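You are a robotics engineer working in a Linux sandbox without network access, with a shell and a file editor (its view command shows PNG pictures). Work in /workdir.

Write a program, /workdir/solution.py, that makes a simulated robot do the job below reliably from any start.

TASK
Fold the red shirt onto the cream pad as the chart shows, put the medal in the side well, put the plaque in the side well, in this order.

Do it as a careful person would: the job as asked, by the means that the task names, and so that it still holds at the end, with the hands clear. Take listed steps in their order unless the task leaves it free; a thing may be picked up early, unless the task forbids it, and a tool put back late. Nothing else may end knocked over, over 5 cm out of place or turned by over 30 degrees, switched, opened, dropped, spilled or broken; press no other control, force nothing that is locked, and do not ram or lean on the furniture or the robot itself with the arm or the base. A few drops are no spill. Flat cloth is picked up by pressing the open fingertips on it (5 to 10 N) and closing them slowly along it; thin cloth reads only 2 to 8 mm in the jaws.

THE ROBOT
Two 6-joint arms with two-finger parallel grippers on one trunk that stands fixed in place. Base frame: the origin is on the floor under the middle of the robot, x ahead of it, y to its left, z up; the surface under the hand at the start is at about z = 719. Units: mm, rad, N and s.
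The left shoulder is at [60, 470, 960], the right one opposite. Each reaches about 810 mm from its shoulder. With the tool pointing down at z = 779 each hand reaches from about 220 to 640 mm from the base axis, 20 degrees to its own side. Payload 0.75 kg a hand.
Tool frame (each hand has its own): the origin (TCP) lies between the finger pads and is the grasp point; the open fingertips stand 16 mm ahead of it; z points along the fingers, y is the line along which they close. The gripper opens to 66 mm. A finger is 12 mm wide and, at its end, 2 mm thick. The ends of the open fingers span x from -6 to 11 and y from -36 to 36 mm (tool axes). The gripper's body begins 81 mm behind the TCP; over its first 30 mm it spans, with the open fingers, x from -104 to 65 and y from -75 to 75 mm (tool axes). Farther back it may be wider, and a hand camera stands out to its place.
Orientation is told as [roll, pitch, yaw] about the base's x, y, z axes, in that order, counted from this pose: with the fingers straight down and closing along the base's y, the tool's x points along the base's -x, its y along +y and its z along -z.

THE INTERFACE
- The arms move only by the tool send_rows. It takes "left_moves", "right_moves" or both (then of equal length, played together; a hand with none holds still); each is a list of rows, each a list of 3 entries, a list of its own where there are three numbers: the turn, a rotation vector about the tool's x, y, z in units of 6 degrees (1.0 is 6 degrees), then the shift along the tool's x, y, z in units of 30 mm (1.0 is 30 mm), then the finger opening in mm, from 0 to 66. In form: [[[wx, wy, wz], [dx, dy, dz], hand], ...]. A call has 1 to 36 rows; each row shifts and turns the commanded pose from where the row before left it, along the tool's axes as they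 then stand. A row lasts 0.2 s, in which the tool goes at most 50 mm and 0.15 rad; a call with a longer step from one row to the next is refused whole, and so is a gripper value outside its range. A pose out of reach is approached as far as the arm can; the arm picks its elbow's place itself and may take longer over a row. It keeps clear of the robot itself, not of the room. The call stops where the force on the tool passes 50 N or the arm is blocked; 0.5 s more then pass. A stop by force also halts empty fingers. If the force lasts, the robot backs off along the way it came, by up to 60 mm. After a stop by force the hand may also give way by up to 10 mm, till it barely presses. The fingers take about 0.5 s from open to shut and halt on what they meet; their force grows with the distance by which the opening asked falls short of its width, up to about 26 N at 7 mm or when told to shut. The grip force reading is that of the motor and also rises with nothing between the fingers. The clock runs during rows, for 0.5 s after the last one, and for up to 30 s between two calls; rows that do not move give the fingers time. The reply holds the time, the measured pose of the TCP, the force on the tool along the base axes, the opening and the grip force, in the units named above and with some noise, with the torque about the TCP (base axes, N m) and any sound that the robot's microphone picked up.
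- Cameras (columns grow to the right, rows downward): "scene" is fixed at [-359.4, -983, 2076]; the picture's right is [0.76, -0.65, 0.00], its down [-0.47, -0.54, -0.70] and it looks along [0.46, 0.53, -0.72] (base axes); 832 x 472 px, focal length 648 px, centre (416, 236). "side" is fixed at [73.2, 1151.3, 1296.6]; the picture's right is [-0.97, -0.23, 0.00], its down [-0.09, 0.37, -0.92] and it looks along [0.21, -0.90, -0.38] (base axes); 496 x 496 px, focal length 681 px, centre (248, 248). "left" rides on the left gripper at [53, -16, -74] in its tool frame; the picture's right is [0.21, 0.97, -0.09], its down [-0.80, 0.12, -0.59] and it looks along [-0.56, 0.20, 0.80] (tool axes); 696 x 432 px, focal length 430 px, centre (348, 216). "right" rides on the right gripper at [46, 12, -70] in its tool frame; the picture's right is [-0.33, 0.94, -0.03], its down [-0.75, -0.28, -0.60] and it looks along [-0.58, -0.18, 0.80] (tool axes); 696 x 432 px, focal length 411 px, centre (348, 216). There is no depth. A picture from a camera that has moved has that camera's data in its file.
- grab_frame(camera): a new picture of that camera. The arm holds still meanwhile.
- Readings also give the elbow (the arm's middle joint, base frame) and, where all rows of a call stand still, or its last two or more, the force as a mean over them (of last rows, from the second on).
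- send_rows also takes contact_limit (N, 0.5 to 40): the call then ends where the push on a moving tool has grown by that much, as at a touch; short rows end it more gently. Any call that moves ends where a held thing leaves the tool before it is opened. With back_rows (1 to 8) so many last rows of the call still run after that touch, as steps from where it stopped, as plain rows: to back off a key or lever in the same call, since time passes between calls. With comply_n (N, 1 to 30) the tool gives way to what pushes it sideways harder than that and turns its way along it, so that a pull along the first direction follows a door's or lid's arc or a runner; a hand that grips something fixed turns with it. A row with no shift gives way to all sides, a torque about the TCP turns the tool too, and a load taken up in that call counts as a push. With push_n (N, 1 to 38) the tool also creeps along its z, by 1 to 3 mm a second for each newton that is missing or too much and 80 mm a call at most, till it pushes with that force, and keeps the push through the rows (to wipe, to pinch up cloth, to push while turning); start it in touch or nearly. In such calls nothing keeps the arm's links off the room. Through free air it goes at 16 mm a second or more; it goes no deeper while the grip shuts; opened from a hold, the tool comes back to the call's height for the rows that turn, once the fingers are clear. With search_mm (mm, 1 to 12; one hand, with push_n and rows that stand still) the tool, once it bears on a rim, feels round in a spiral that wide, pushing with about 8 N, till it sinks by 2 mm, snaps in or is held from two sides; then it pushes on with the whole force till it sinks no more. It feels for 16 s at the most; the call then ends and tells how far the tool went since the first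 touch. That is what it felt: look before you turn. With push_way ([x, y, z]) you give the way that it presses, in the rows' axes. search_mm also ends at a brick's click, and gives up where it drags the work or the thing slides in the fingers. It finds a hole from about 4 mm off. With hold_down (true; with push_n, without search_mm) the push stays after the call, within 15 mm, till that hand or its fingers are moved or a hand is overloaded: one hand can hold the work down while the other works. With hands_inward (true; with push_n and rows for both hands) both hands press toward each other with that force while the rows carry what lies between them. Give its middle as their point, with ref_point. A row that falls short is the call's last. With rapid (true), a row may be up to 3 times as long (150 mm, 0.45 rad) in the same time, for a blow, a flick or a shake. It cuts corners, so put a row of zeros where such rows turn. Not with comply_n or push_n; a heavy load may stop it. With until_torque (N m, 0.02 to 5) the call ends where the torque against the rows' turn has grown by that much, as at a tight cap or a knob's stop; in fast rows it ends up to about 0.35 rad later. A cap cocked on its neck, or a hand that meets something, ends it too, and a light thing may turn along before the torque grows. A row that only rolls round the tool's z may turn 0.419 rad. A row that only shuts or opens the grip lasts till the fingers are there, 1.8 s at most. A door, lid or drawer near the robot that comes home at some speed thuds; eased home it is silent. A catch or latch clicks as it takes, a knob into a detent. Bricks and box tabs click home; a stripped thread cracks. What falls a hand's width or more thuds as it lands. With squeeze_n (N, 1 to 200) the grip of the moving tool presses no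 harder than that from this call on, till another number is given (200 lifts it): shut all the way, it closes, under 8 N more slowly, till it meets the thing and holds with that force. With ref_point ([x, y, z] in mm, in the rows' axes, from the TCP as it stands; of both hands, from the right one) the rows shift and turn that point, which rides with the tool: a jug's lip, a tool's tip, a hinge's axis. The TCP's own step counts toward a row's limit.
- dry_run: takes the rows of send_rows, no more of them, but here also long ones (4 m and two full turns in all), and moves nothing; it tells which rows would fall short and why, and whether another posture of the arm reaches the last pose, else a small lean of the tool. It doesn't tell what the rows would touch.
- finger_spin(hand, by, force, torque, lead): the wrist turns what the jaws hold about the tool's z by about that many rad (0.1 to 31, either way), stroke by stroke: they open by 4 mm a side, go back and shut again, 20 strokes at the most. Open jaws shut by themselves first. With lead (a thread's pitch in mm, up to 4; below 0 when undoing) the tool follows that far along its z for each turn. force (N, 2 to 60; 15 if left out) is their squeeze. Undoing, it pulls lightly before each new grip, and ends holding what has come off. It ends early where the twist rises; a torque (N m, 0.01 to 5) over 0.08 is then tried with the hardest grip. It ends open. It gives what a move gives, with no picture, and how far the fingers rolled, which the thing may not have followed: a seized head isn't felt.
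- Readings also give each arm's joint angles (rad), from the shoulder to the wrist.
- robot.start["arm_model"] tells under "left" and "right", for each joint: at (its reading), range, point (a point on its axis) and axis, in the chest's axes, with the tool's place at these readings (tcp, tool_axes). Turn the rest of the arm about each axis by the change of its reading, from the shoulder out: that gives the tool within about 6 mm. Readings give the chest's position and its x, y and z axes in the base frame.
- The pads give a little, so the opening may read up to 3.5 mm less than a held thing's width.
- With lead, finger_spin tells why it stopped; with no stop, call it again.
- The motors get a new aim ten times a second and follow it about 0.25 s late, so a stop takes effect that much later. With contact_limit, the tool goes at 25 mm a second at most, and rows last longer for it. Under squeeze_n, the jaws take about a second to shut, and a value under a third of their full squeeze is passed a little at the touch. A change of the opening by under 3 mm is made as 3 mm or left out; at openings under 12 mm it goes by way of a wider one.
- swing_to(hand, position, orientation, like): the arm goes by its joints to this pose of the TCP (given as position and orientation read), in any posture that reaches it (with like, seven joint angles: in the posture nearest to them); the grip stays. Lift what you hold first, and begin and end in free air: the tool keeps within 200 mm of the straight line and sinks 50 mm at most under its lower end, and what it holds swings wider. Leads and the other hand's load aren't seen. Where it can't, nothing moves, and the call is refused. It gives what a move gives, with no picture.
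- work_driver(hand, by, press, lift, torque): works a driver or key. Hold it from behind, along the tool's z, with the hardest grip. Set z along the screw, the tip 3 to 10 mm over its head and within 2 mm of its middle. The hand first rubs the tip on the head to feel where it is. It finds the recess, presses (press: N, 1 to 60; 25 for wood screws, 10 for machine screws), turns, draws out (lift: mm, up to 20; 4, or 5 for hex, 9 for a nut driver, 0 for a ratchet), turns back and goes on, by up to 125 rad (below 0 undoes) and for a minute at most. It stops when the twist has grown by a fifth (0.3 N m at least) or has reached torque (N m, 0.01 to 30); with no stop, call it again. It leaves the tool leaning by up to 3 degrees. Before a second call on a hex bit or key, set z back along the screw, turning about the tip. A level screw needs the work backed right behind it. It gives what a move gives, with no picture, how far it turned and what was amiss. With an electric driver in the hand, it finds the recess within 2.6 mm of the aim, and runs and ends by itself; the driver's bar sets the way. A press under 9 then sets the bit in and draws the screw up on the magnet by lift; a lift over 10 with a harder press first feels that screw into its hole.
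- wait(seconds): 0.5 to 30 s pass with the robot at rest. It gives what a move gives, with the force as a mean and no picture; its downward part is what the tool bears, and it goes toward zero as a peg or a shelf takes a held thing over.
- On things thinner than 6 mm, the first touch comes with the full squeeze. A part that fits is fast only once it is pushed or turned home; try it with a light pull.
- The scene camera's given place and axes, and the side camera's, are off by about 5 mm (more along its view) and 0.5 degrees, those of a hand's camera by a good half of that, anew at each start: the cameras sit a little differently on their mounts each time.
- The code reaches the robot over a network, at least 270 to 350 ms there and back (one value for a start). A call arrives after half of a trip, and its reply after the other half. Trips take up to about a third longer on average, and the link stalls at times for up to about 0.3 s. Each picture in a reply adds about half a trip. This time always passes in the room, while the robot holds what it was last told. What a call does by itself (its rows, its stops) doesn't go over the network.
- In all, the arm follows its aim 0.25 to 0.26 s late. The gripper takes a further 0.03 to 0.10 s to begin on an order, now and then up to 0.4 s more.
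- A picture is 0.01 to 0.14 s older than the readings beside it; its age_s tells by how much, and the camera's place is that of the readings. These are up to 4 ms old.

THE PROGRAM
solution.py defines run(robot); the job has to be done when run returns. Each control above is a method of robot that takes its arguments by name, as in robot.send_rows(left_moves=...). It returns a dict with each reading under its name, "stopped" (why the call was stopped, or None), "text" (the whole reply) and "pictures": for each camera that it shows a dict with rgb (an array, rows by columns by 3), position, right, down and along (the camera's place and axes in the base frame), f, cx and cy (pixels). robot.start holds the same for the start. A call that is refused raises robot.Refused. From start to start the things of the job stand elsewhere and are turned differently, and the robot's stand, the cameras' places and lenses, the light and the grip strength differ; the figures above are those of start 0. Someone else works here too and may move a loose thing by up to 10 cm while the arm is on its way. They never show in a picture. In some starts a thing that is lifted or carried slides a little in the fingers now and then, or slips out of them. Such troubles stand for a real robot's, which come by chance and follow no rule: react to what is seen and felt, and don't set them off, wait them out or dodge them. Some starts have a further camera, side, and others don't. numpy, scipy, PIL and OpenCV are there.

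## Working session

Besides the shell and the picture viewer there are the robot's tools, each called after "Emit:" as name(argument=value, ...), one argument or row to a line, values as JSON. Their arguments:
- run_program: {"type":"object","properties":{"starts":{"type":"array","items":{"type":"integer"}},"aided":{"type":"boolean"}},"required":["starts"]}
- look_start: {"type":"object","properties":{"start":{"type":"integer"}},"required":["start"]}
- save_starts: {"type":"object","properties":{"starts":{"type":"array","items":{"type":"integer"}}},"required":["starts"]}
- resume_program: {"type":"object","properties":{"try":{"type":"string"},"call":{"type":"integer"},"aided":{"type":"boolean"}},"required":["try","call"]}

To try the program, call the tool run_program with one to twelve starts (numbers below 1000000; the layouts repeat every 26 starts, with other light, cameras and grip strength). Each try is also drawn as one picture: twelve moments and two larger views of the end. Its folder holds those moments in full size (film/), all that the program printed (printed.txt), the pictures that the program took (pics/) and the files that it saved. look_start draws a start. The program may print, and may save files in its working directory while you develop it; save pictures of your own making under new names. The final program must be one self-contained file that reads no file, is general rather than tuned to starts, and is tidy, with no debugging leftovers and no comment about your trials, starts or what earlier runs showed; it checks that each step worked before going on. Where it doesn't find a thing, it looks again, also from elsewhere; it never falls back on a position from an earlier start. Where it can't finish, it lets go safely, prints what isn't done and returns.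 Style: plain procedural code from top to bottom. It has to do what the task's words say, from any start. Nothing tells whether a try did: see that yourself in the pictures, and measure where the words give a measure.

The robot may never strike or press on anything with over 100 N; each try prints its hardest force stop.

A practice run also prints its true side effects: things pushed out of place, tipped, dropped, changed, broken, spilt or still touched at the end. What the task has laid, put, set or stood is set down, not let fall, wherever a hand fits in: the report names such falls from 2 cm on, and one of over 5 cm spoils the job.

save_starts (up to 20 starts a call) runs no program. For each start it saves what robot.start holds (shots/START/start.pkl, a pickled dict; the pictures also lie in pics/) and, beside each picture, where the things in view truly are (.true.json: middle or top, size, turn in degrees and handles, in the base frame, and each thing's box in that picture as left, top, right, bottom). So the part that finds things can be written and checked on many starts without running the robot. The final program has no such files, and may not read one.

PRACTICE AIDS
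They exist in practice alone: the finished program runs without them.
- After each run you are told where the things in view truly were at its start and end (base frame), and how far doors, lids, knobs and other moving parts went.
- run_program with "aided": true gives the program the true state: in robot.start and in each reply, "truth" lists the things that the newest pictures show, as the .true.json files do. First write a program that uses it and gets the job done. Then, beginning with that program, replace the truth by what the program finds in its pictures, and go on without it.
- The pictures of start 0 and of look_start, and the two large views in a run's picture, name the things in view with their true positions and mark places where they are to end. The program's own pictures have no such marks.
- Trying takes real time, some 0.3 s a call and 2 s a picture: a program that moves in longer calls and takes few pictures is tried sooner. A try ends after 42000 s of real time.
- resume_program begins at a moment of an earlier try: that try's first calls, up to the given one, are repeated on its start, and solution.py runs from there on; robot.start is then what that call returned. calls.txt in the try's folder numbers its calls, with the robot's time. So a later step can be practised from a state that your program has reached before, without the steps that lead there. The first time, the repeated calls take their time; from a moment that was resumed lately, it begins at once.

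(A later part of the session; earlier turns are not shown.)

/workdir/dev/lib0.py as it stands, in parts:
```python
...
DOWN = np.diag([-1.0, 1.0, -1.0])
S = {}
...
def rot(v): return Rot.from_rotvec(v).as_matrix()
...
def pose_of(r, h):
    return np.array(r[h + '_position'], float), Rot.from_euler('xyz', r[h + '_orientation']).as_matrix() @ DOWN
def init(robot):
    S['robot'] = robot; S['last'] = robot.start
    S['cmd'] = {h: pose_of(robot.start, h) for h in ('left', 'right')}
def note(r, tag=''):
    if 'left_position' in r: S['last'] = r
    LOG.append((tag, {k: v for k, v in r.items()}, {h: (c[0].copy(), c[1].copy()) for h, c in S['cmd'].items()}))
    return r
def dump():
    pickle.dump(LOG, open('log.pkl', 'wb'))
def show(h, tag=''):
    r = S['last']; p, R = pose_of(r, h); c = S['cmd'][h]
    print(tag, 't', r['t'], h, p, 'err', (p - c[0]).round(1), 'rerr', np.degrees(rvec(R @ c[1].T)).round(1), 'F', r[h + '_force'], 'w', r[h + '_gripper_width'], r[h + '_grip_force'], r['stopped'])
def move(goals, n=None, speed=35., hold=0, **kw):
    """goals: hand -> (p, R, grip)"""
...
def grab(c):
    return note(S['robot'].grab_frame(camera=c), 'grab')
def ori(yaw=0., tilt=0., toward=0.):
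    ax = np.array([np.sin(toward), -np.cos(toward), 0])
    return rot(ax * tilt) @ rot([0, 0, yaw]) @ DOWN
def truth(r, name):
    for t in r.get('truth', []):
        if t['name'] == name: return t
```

View /workdir/runs/003_start8/film.png

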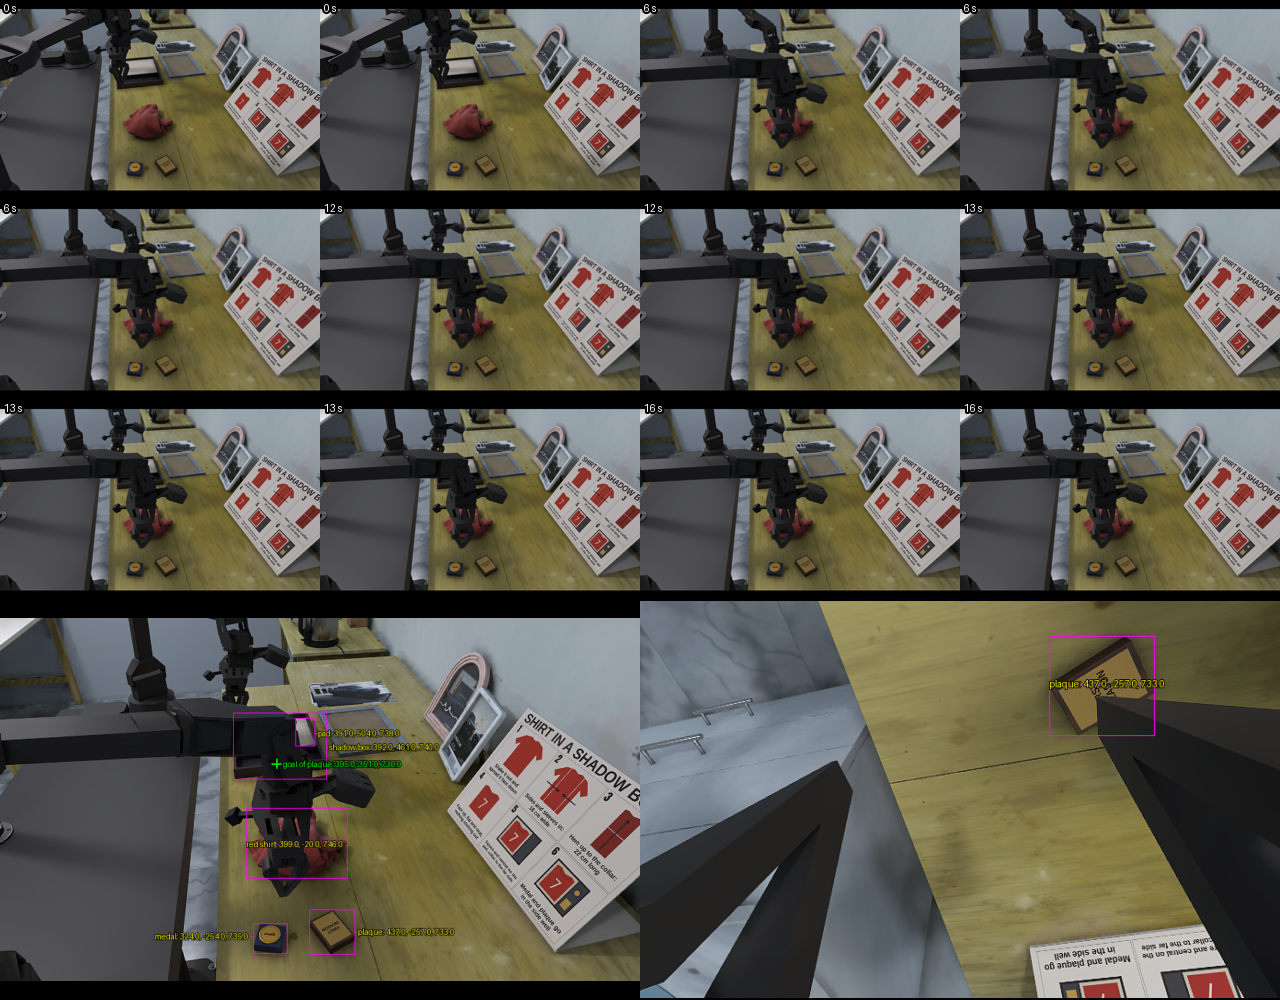

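```bash
cd /workdir; cat > dev/e2.py <<'E'
def run(robot):
    init(robot)
    t0=time.time()
    sh=truth(robot.start,'red shirt'); c=np.array(sh['centre'])
    move({'left':([400,30,900],ori(0,0.6,np.pi),66),'right':([250,-750,1050],ori(-0.9),66)})
    grab('left'); grab('scene'); grab('side')
    move({'left':([400,130,830],ori(-1.57,0.0,np.pi),66)})
    grab('left')
    p=np.array(sh['own_corners'][3]); p[1]-=20
    move({'left':(p+[0,0,60],ori(-1.57),66)}); grab('left'); show('left')
    r=move({'left':(p+[0,0,0],ori(-1.57),66)},n=10,contact_limit=6); show('left'); print(r['text']); grab('left')
    S['cmd']['left']=(pose_of(r,'left')[0],S['cmd']['left'][1])
    r=note(robot.send_rows(left_moves=[[[0,0,0],[0,0,0],g] for g in [66,66,66,66,60,50,40,30,20,10,0,0,0]],push_n=7)); show('left'); print(r['text']); grab('left')
    print(time.time()-t0)
    move({'left':(p+[0,0,100],ori(-1.57),0)}); grab('left'); show('left'); grab('scene')
    move({'left':(p+[0,0,300],ori(-1.57),0)}); show('left'); grab('scene'); grab('side')
    print(time.time()-t0)
    move({'left':([420,30,1300],ori(-0.9,1.2,-0.9),0)}); show('left'); grab('scene'); r=grab('side'); print(r['truth'][0])
    print(time.time()-t0)
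    dump()
E
cat dev/lib0.py dev/e2.py > solution.py; cat > dev/mont.py <<'E'
import sys, glob, cv2, numpy as np, os
def mont(files, out, cols=3, w=560):
    ims=[]
    for f in files:
        im=cv2.imread(f) if isinstance(f,str) else f
        h=int(w*0.62); s=min(w/im.shape[1],h/im.shape[0])
        im=cv2.resize(im,None,fx=s,fy=s,interpolation=cv2.INTER_AREA)
        t=np.zeros((h,w,3),np.uint8); t[:im.shape[0],:im.shape[1]]=im[:h,:w]
        if isinstance(f,str): cv2.putText(t,os.path.basename(f)[:-4],(4,16),0,0.55,(0,255,255),1,cv2.LINE_AA)
        ims.append(t)
    while len(ims)%cols: ims.append(np.zeros_like(ims[0]))
    cv2.imwrite(out,np.vstack([np.hstack(ims[i:i+cols]) for i in range(0,len(ims),cols)]))
if __name__=='__main__':
    run=sorted(glob.glob(f'/workdir/runs/{sys.argv[1]}*'))[-1]
    pat=sys.argv[2] if len(sys.argv)>2 else ''
    fs=[f for f in sorted(glob.glob(run+f'/pics/*{pat}*.png')) if not os.path.basename(f).startswith('000')]
    if len(sys.argv)>3: fs=eval('fs['+sys.argv[3]+']')
    cols=int(sys.argv[4]) if len(sys.argv)>4 else 3
    mont(fs,'/workdir/tmp/m.png',cols,1560//cols); print(len(fs))
E
```

```text
(no output)
```

Emit:
run_program(
  starts=[8],
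  aided=true,
)

```text
start 8: the program ran to its end; ended at 29 s after 21 calls; force stops 0; side effects: none; picture: runs/004_start8/film.png
truly, at the start (base frame, mm): red shirt middle [399.0, -20.0, 746.0], its own corners (two of the hem, then the upper outer ends) [[344.0, -24.0, 727.0], [405.0, -16.0, 726.0], [408.0, -90.0, 726.0], [400.0, 103.0, 726.0]], the middle of its top edge [455.0, -4.0, 726.0], 22% lying open; medal middle [324.0, -254.0, 735.0], turned -107.0 degrees; side well top [395.0, 351.0, 730.0], turned -89.0 degrees; plaque middle [437.0, -257.0, 733.0], turned -157.0 degrees; shadow box middle [392.0, 461.0, 740.0], turned -89.0 degrees
truly, at the end (base frame, mm): red shirt middle [400.0, -20.0, 746.0], its own corners (two of the hem, then the upper outer ends) [[344.0, -24.0, 727.0], [405.0, -16.0, 726.0], [408.0, -90.0, 726.0], [405.0, 102.0, 726.0]], the middle of its top edge [455.0, -4.0, 726.0], 22% lying open; medal middle [324.0, -254.0, 735.0], turned -107.0 degrees; plaque middle [437.0, -257.0, 733.0], turned -157.0 degrees
0.1 -6.9 -0.5] F [-2.6, 2.1, 1.1] w 65.9 0.1 None
t: 14.2
left_position: [401.4, 106.3, 755.1]
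left_orientation: [0.12, 0.002, -1.578]
left_force: [-2.6, 2.1, 1.1]
left_torque: [0.03, 0.03, 0.0]
left_gripper_width: 65.9
left_grip_force: 0.1
left_joint angles: [0.853, 0.749, 0.0, 1.492, -0.124, 0.827, -0.644]
left_elbow: [223.1, 283.1, 1139.1]
right_position: [259.8, -644.5, 1048.3]
right_orientation: [0.014, 0.024, -0.737]
right_force: [-0.6, 2.3, -1.0]
right_torque: [0.0, 0.04, -0.04]
right_gripper_width: 65.9
right_grip_force: 0.1
right_joint angles: [-0.728, -0.291, 0.0, 1.918, 0.016, 1.541, 0.007]
right_elbow: [37.9, -451.0, 1264.0]
left joints allow a turn about the tool's z of: [2.443, -3.665]
chest position: [-0.2, -0.1, 960.0]
chest axes: [[1.0, 0.0, 0.0], [0.0, 1.0, 0.0], [0.0, 0.0, 1.0]]
 t 18.4 left [399.  105.6 741.1] err [ -2.4  -0.7 -14. ] rerr [ 0.5 -6.4 -0.4] F [-6.9, 4.6, 7.7] w 0.0 22.6 None
t: 18.4
left_position: [399.0, 105.6, 741.1]
left_orientation: [0.112, 0.009, -1.576]
left_force: [-6.9, 4.6, 7.7]
left_mean force: [-5.32, 3.75, 5.06]
left_torque: [0.19, 0.13, 0.02]
left_gripper_width: 0.0
left_grip_force: 22.6
left_joint angles: [0.857, 0.78, 0.0, 1.484, -0.124, 0.813, -0.639]
left_elbow: [225.9, 278.0, 1131.2]
right_position: [259.9, -644.5, 1048.2]
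right_orientation: [0.016, 0.026, -0.737]
right_force: [-0.7, 1.3, -1.0]
right_mean force: [-1.19, 1.51, -1.11]
right_torque: [0.0, 0.04, -0.04]
right_gripper_width: 65.9
right_grip_force: 0.0
right_joint angles: [-0.728, -0.291, 0.0, 1.918, 0.016, 1.541, 0.007]
right_elbow: [37.9, -451.0, 1264.0]
left joints allow a turn about the tool's z of: [2.443, -3.665]
chest position: [-0.4, -0.1, 960.0]
chest axes: [[1.0, 0.0, 0.0002], [0.0, 1.0, 0.0], [-0.0002, 0.0, 1.0]]
28.47505021095276
 t 20.4 left [396.   90.4 795.9] err [ -4.    7.4 -30.1] rerr [ 1.4 -6.3 -0.1] F [-1.0, 0.3, -1.3] w 0.0 22.8 None
 t 23.6 left [375.1  87.3 993.1] err [-24.9   4.3 -32.9] rerr [ 1.5 -6.5  0.5] F [0.5, -0.2, -2.5] w 0.0 22.4 None
41.89827370643616
 t 27.8 left [ 358.9   29.9 1270.9] err [-61.1  -0.1 -29.1] rerr [ 1.4 -6.5 -0.1] F [1.6, -2.1, 0.9] w 0.0 22.7 None
{'name': 'red shirt', 'centre': [400.0, -20.0, 746.0], 'corners': [[510.0, -30.0, 735.0], [395.0, 107.0, 729.0], [290.0, 3.0, 739.0], [358.0, -108.0, 745.0]], 'top_z': 790.0, 'own_corners': [[344.0, -24.0, 727.0], [405.0, -16.0, 726.0], [408.0, -90.0, 726.0], [405.0, 102.0, 726.0]], 'lies_open': 0.22, 'neck': [455.0, -4.0, 726.0]}
45.12224745750427
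```

```bash
cd /workdir; python3 dev/mont.py 004 "" :9; python3 -c "
import pickle
L=pickle.load(open('runs/004_start8/log.pkl','rb'))
for tag,r,c in L:
    if tag=='move': print({k:v for k,v in r.items() if k not in ('truth','text','pictures') and not k.startswith(('left_','right_','chest')) and 'allow' not in k}, r['left_position'], c['left'][0], r['left_joint angles'])
"
```

```text
9
{'stopped': None, 't': 3.5, 'left hand out of reach, approached as far as the arm can': 'row 14 (row 14: the arm is stretched; short by 7.0 mm and 0.017 rad)'} [382.6, 52.3, 924.2] [400.  30. 900.] [0.792, 1.105, 0.0, 0.264, 0.377, 2.091, 0.925]
{'stopped': None, 't': 8.6} [391.1, 152.9, 850.5] [400. 130. 830.] [0.801, 0.457, 0.0, 1.651, -0.106, 0.963, -0.709]
{'stopped': None, 't': 10.4} [396.4, 111.7, 813.6] [400.  83. 786.] [0.855, 0.616, 0.0, 1.511, -0.115, 0.944, -0.653]
{'stopped': None, 't': 14.2} [401.4, 106.3, 755.1] [400.  83. 726.] [0.853, 0.749, 0.0, 1.492, -0.124, 0.827, -0.644]
{'stopped': None, 't': 20.4} [396.0, 90.4, 795.9] [400.  83. 826.] [0.887, 0.705, 0.0, 1.41, -0.122, 0.979, -0.621]
{'stopped': None, 't': 23.6} [375.1, 87.3, 993.1] [ 400.   83. 1026.] [0.925, 0.457, 0.0, 1.15, -0.106, 1.487, -0.63]
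{'stopped': None, 't': 27.8} [358.9, 29.9, 1270.9] [ 420.   30. 1300.] [1.035, -0.023, 0.0, 1.351, -0.298, 0.586, 0.195]
```

View /workdir/tmp/m.png

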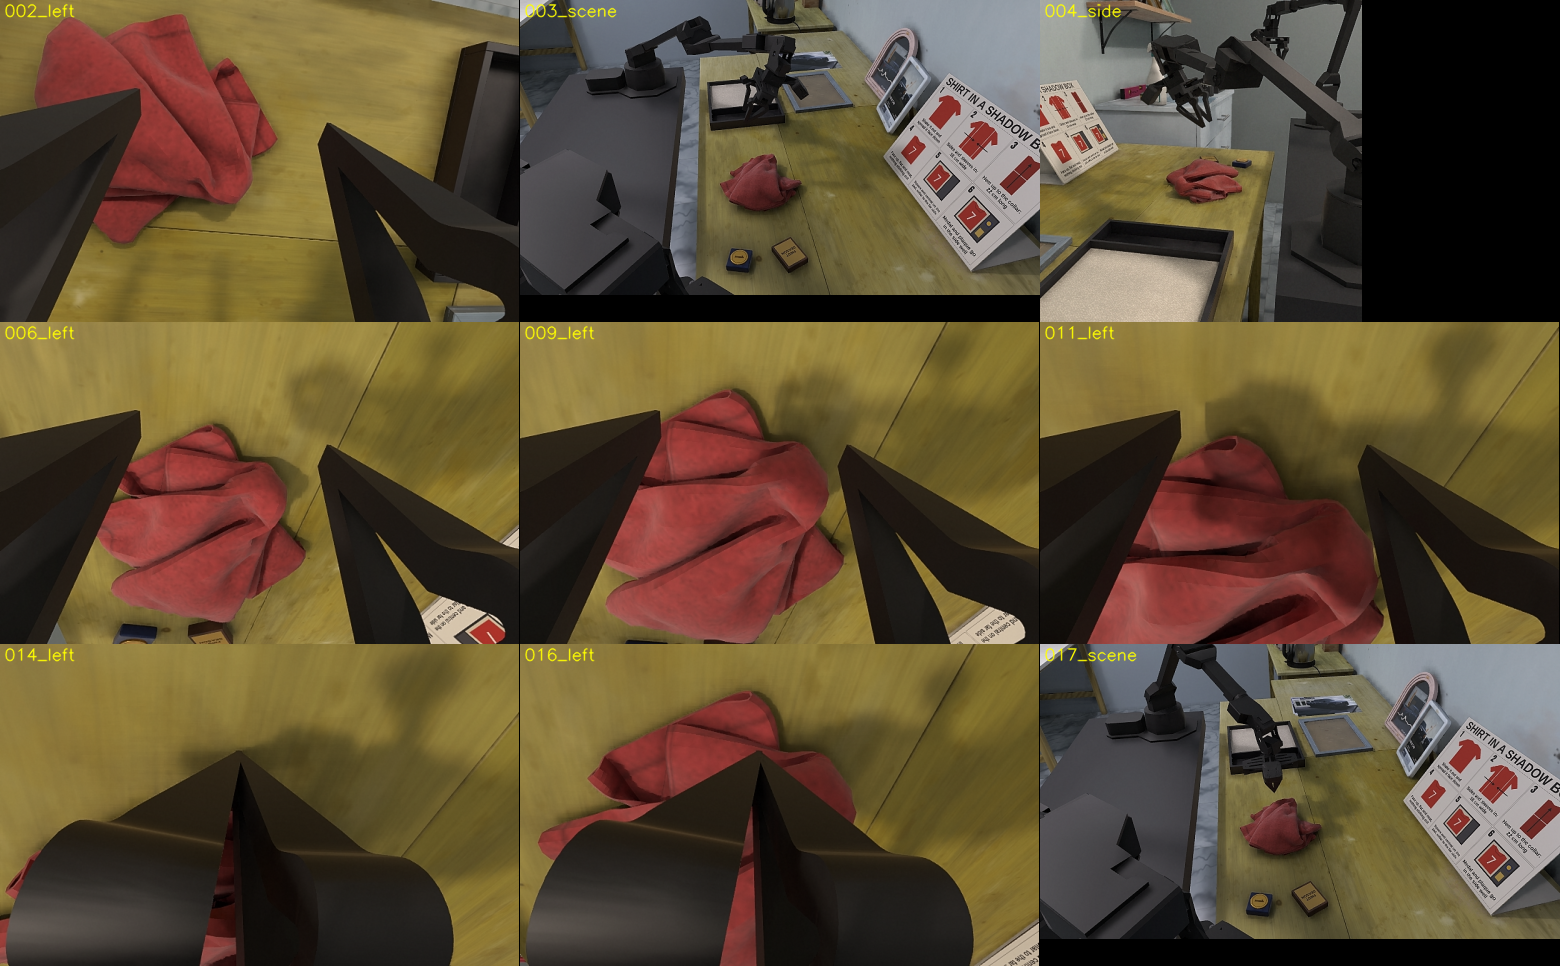

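```bash
cd /workdir; cat >> dev/lib0.py <<'E'
SIDE = {'left': -1.0, 'right': 1.0}
def ik(h, p, R):
    """joint angles and the least margin to a limit (rad)"""
    s = SIDE[h]
    w = np.array(p) - 200 * R[:, 2] - np.array([60, -470 * s, 960])
    a = np.arctan2(w[1], w[0]); r = np.hypot(w[0], w[1]); d = np.linalg.norm(w)
    L1, L2, off = 305.94, 300.0, 0.1974
    if d > L1 + L2 - 0.01: return None, -(d - L1 - L2) / 100 - 0.2
    up = np.arctan2(r, w[2]) - np.arccos(np.clip((L1 ** 2 + d * d - L2 ** 2) / (2 * L1 * d), -1, 1))
    fore = np.arctan2(r - L1 * np.sin(up), w[2] - L1 * np.cos(up))
    q1 = up - off; q3 = fore - q1
    M = (rot([0, 0, a]) @ rot([0, fore, 0])).T @ R
    q5 = np.arccos(np.clip(M[2, 2], -1, 1)); q4 = np.arctan2(M[1, 2], M[0, 2]); q6 = np.arctan2(M[2, 1], -M[2, 0])
    q = np.array([s * a, q1, 0, q3, s * q4, q5, s * q6])
    m = min(1.2217 - q1, q3 - off - 0.15, 3.1 - q3, 2.199 - q5, 3.05 - abs(q4), 3.05 - abs(q6))
    return q, m
def sync(h):
    S['cmd'][h] = pose_of(S['last'], h)
def swing(h, p, R):
    e = Rot.from_matrix(R @ DOWN).as_euler('xyz')
    S['cmd'][h] = (np.array(p, float), R)
    return note(S['robot'].swing_to(hand=h, position=[float(x) for x in p], orientation=[float(x) for x in e]), 'swing')
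def extra(r):
    return {k: v for k, v in r.items() if k not in ('truth', 'text', 'pictures', 't') and not k.startswith(('left_', 'right_', 'chest')) and 'allow' not in k}
E
cat > tmp/a.py <<'E'
exec(open('dev/lib0.py').read())
L=pickle.load(open('runs/004_start8/log.pkl','rb'))
for tag,r,c in L:
    if tag=='move':
        for h in ('left',): print(ik(h,*pose_of(r,h))[0].round(3), r[h+'_joint angles'])
for z in (735,800,900,1000,1100,1200,1300,1400):
    out=[]
    for tilt in (0,15,30,45,60,75,90):
        rs=[r for r in range(100,900,5) if ik('right',[60+r,-470,z],ori(0,np.radians(tilt),0))[1]>0.02]
        out.append((min(rs),max(rs)) if rs else None)
    print(z,out)
E
python3 tmp/a.py
cat > dev/e2.py <<'E'
def run(robot):
    init(robot)
    t0=time.time()
    sh=truth(robot.start,'red shirt'); c=np.array(sh['centre'])
    move({'left':([400,130,830],ori(-1.57),66),'right':([250,-750,1050],ori(-0.9),66)})
    p=np.array(sh['own_corners'][3]); p[1]-=18; p[0]-=10
    move({'left':(p+[0,0,60],ori(-1.57),66)}); show('left')
    r=move({'left':(p+[0,0,0],ori(-1.57),66)},n=10,contact_limit=6); show('left'); print(extra(r)); grab('left')
    sync('left')
    r=note(robot.send_rows(left_moves=[[[0,0,0],[0,0,0],g] for g in [66,66,66,66,60,50,40,30,20,10,0,0,0]],push_n=7)); show('left'); print(extra(r)); grab('left')
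    print(time.time()-t0)
    sync('left')
    move({'left':(p+[0,0,100],ori(-1.57),0)}); grab('left'); show('left'); grab('scene')
    swing('left',p+[0,0,100],ori(-1.57)); show('left')
    move({'left':(p+[0,0,300],ori(-1.57),0)}); show('left'); grab('scene'); grab('side')
    print(time.time()-t0)
    move({'left':([420,30,1300],ori(-0.9,1.2,-0.9),0)}); show('left'); grab('scene'); r=grab('side'); print(r['truth'][0])
    print(time.time()-t0)
    dump()
E
cat dev/lib0.py dev/e2.py > solution.py
```

```text
[0.792 1.118 0.    0.235 0.38  2.106 0.933] [0.792, 1.105, 0.0, 0.264, 0.377, 2.091, 0.925]
[ 0.802  0.457  0.     1.651 -0.106  0.965 -0.709] [0.801, 0.457, 0.0, 1.651, -0.106, 0.963, -0.709]
[ 0.854  0.614  0.     1.514 -0.113  0.944 -0.653] [0.855, 0.616, 0.0, 1.511, -0.115, 0.944, -0.653]
[ 0.853  0.746  0.     1.494 -0.124  0.827 -0.644] [0.853, 0.749, 0.0, 1.492, -0.124, 0.827, -0.644]
[ 0.886  0.703  0.     1.412 -0.121  0.978 -0.621] [0.887, 0.705, 0.0, 1.41, -0.122, 0.979, -0.621]
[ 0.925  0.457  0.     1.151 -0.106  1.487 -0.629] [0.925, 0.457, 0.0, 1.15, -0.106, 1.487, -0.63]
[ 1.035 -0.025  0.     1.354 -0.296  0.584  0.194] [1.035, -0.023, 0.0, 1.351, -0.298, 0.586, 0.195]
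735 [(135, 590), (295, 640), (475, 680), (635, 710), None, None, None]
800 [(100, 600), (125, 650), (390, 695), (595, 730), (730, 750), None, None]
900 [(100, 585), (100, 640), (100, 690), (145, 735), (675, 770), (785, 785), None]
1000 [(100, 550), (100, 605), (100, 660), (145, 715), (175, 760), (195, 785), None]
1100 [(100, 495), (100, 555), (100, 615), (145, 675), (175, 725), (195, 765), (200, 785)]
1200 [(100, 390), (100, 470), (100, 540), (145, 605), (175, 670), (195, 720), (200, 750)]
1300 [None, (210, 280), (100, 415), (145, 505), (175, 585), (195, 650), (200, 695)]
1400 [None, None, None, (145, 300), (175, 440), (195, 540), (200, 610)]
```

Emit:
run_program(
  starts=[8],
  aided=true,
)

```text
start 8: the program ran to its end; ended at 30 s after 16 calls; force stops 0; side effects: shirt is still touched; picture: runs/005_start8/film.png
truly, at the start (base frame, mm): red shirt middle [399.0, -20.0, 746.0], its own corners (two of the hem, then the upper outer ends) [[344.0, -24.0, 727.0], [405.0, -16.0, 726.0], [408.0, -90.0, 726.0], [400.0, 103.0, 726.0]], the middle of its top edge [455.0, -4.0, 726.0], 22% lying open; medal middle [324.0, -254.0, 735.0], turned -107.0 degrees; side well top [395.0, 351.0, 730.0], turned -89.0 degrees; plaque middle [437.0, -257.0, 733.0], turned -157.0 degrees; shadow box middle [392.0, 461.0, 740.0], turned -89.0 degrees
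truly, at the end (base frame, mm): red shirt middle [458.0, 6.0, 1019.0], its own corners (two of the hem, then the upper outer ends) [[462.0, 30.0, 946.0], [410.0, -7.0, 800.0], [505.0, 34.0, 834.0], [433.0, 29.0, 1267.0]], the middle of its top edge [398.0, 54.0, 1056.0], 15% lying open; medal middle [324.0, -254.0, 735.0], turned -107.0 degrees; plaque middle [437.0, -257.0, 733.0], turned -157.0 degrees
 t 5.5 left [389.   87.5 788.3] err [-1.   2.5  2.3] rerr [ 0.2  0.2 -0.2] F [-2.5, 2.6, 0.1] w 65.9 0.1 None
 t 8.7 left [390.7  86.2 741.4] err [ 0.7  1.2 15.4] rerr [0.1 0.1 0.2] F [-1.9, 0.0, 5.2] w 65.7 0.1 stopped in row 10 (left hand): the force on the tool changed by as much as was asked; the commanded pose now lies on the row's line, as far along as the tool got
{'stopped': "stopped in row 10 (left hand): the force on the tool changed by as much as was asked; the commanded pose now lies on the row's line, as far along as the tool got", 'stopped in row 10 (left hand)': "the force on the tool changed by as much as was asked; the commanded pose now lies on the row's line, as far along as the tool got"}
 t 18.6 left [398.7  84.9 740.1] err [ 8.  -1.3 -1.3] rerr [-0.8 -1.2  0.2] F [0.4, 3.8, 7.5] w 4.0 9.3 None
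{'stopped': None}
92.73321008682251
 t 20.6 left [383.3  90.7 804.4] err [ -6.7   5.7 -21.6] rerr [1.7 1.8 0.2] F [-0.6, 0.0, -1.0] w 4.0 9.2 None
 t 22.7 left [383.2  92.2 805. ] err [ -6.8   7.2 -21. ] rerr [ 2.1  1.9 -0. ] F [0.8, -0.6, -1.7] w 4.0 9.1 None
 t 25.0 left [ 388.3   86.2 1007.5] err [ -1.7   1.2 -18.5] rerr [1.8 1.5 0.1] F [-1.2, 1.7, -1.8] w 4.0 9.0 None
145.42607855796814
 t 29.1 left [ 428.    25.3 1273.7] err [  8.   -4.7 -26.3] rerr [ 2.6  1.7 -0.1] F [1.1, -1.1, -0.2] w 3.8 8.4 None
{'name': 'red shirt', 'centre': [455.0, 13.0, 1018.0], 'corners': [[569.0, 12.0, 862.0], [390.0, 69.0, 922.0], [349.0, -7.0, 857.0], [500.0, -65.0, 879.0]], 'top_z': 1285.0, 'own_corners': [[459.0, 34.0, 947.0], [402.0, 3.0, 801.0], [503.0, 53.0, 835.0], [433.0, 29.0, 1267.0]], 'lies_open': 0.15, 'neck': [394.0, 52.0, 1057.0]}
172.23930096626282
```

```bash
cd /workdir; python3 dev/mont.py 005 "" :9
```

```text
8
```

View /workdir/tmp/m.png

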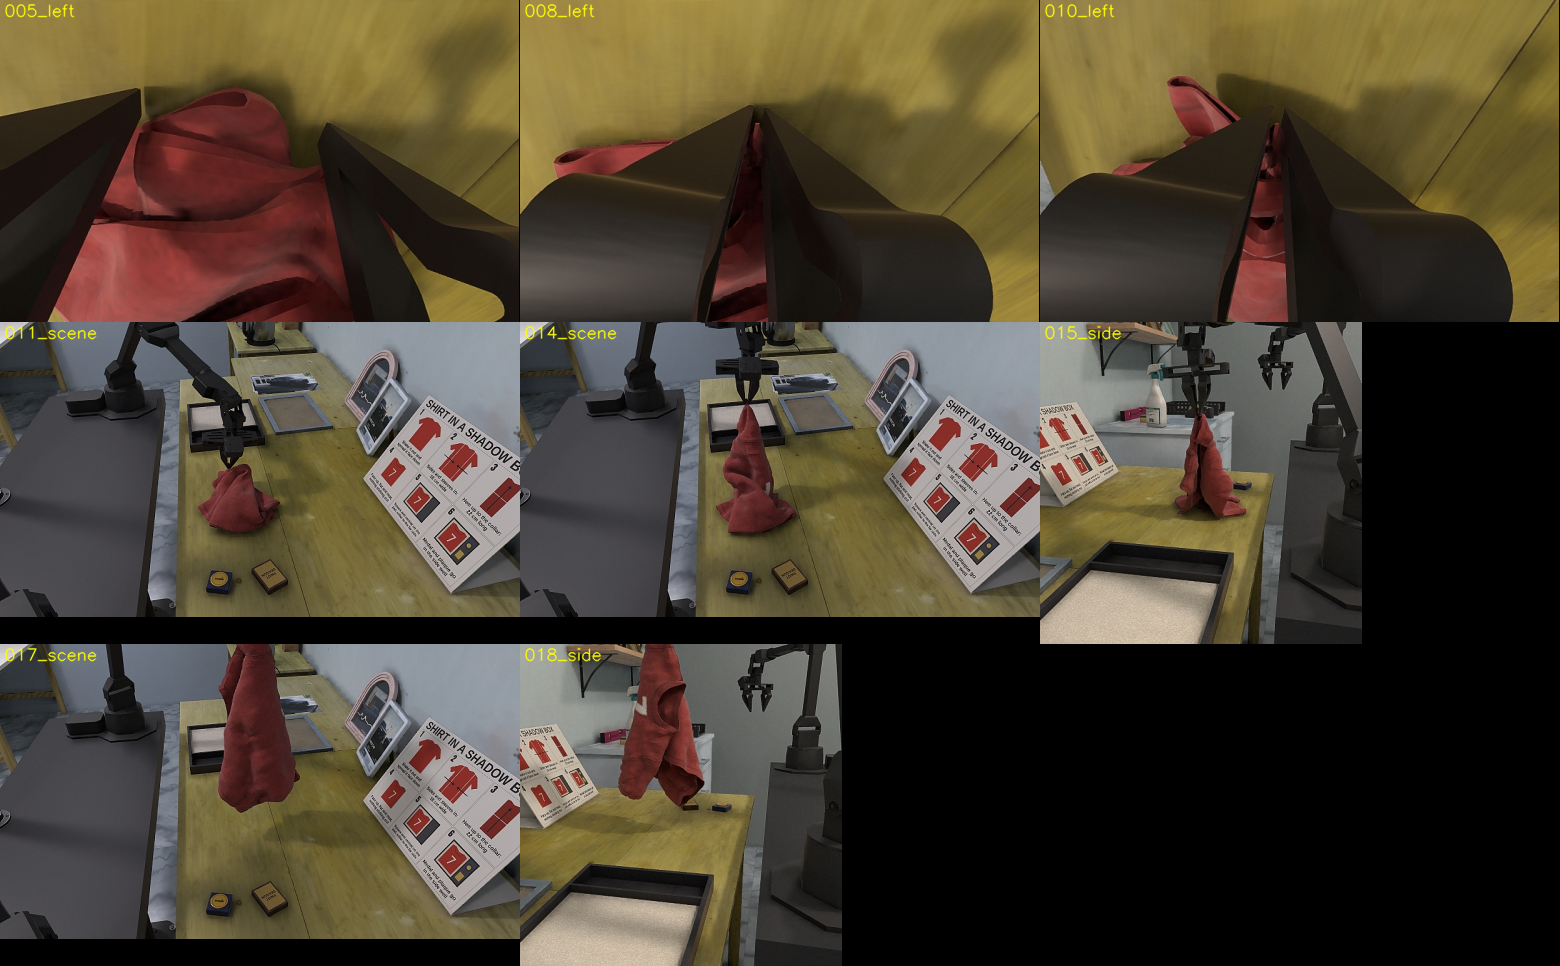

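```bash
cd /workdir; cat > dev/vis.py <<'E'
import numpy as np, cv2, pickle, json, glob
def project(pic, P):
    d = np.asarray(P, float) - pic['position']
    z = d @ np.array(pic['along'])
    return np.stack([pic['cx'] + pic['f'] * (d @ np.array(pic['right'])) / z, pic['cy'] + pic['f'] * (d @ np.array(pic['down'])) / z], -1), z
def ortho(pic, z, x0=100, x1=1000, y0=-700, y1=800, res=3., img=None):
    X, Y = np.meshgrid(np.arange(x1, x0, -res), np.arange(y1, y0, -res), indexing='ij')
    uv, d = project(pic, np.stack([X, Y, np.full_like(X, z)], -1))
    uv[d <= 0] = -1e4
    uv = (uv - 0.5).astype(np.float32)
    return cv2.remap(pic['rgb'] if img is None else img, uv[..., 0], uv[..., 1], cv2.INTER_LINEAR)
def truths(s):
    T = {}
    for f in glob.glob(f'/workdir/shots/{s}/pics/*.true.json'):
        for th in json.load(open(f))['things']: T[th['name']] = th
    return T
def loadpic(f):
    d = json.load(open(f[:-4] + '.json'))
    d = {k: np.array(v) if isinstance(v, list) else v for k, v in d.items()}
    d['rgb'] = cv2.imread(f)[:, :, ::-1].copy()
    return d
E
cat > tmp/a.py <<'E'
exec(open('dev/vis.py').read())
ims=[]
for s in range(26):
    d=pickle.load(open(f'shots/{s}/start.pkl','rb')); T=truths(s)
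    z=T['medal']['foot_top_z'][0]; res=4.
    im=ortho(d['pictures']['scene'],z,res=res,x0=150,x1=950)[:,:,::-1].copy()
    px=lambda x,y:(int((800-y)/res),int((950-x)/res))
    for sy in(-470,470):
        cv2.circle(im,px(60,sy),int(590/res),(0,255,0),1); cv2.circle(im,px(60,sy),int(700/res),(255,255,0),1)
    cv2.putText(im,str(s),(5,20),0,.7,(0,255,255),2)
    ims.append(im)
ims+= [np.zeros_like(im)]*2
cv2.imwrite('tmp/m.png',np.vstack([np.hstack(ims[i:i+4]) for i in range(0,28,4)]))
E
python3 tmp/a.py
```

```text
(no output)
```

View /workdir/tmp/m.png

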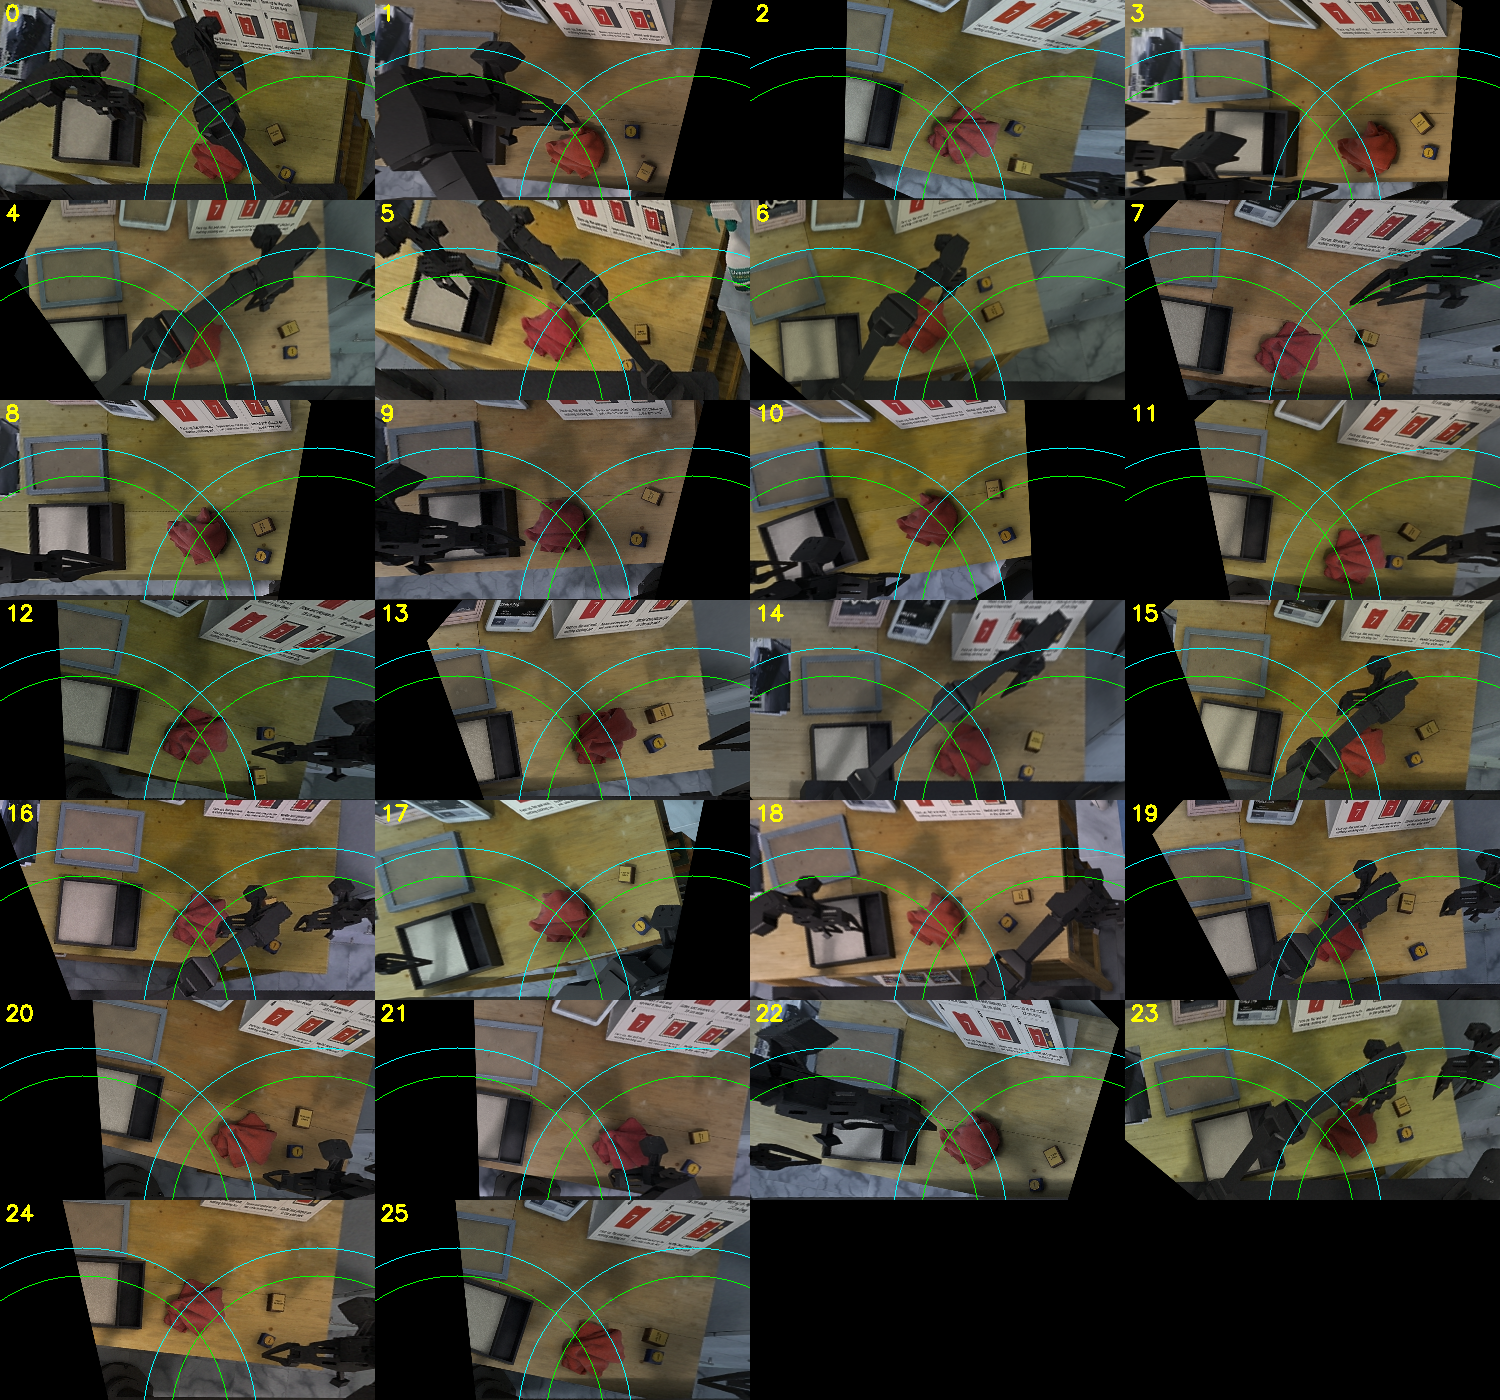

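```bash
cd /workdir; cat > dev/e3.py <<'E'
def cam_in_tool(r,h,pic):
    p,R=pose_of(r,h); C=np.array([pic['right'],pic['down'],pic['along']]).T
    return R.T@(np.array(pic['position'])-p), R.T@C
def run(robot):
    init(robot)
    t0=time.time(); print('wall',t0)
    rng=np.random.default_rng(1)
    park={'left':([230,640,1100],ori(0.8),66),'right':([230,-640,1150],ori(-0.8),66)}
    move(park)
    for h in ('left','right'):
        s=SIDE[h]; cp,cR=cam_in_tool(robot.start,h,robot.start['pictures'][h]); print(h,cp,cR.round(2).T)
        n=0
        while n<20:
            p=np.array([rng.uniform(300,600),-s*rng.uniform(-20,380),rng.uniform(850,1200)])
            a=np.arctan2(p[1]+470*s,p[0]-60)
            R=ori(a+rng.uniform(-2.2,2.2),rng.uniform(0,0.7),rng.uniform(-3.14,3.14))
            q,m=ik(h,p,R)
            if m<0.1 or abs(q[4])>1.0 or q[5]<0.5: continue
            c=p+R@cp; d=R@cR[:,2]; g=c+d*(720-c[2])/d[2]
            if d[2]>-0.75 or not(330<g[0]<650 and -300<g[1]<350): continue
            try: swing(h,p,R)
            except robot.Refused as e: print('refused',e); continue
            show(h); grab(h); n+=1
            if n%5==0: grab('scene')
        swing(h,*park[h][:2])
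    grab('scene')
    print(time.time()-t0)
    dump()
E
cat dev/lib0.py dev/e3.py > solution.py
```

```text
(no output)
```

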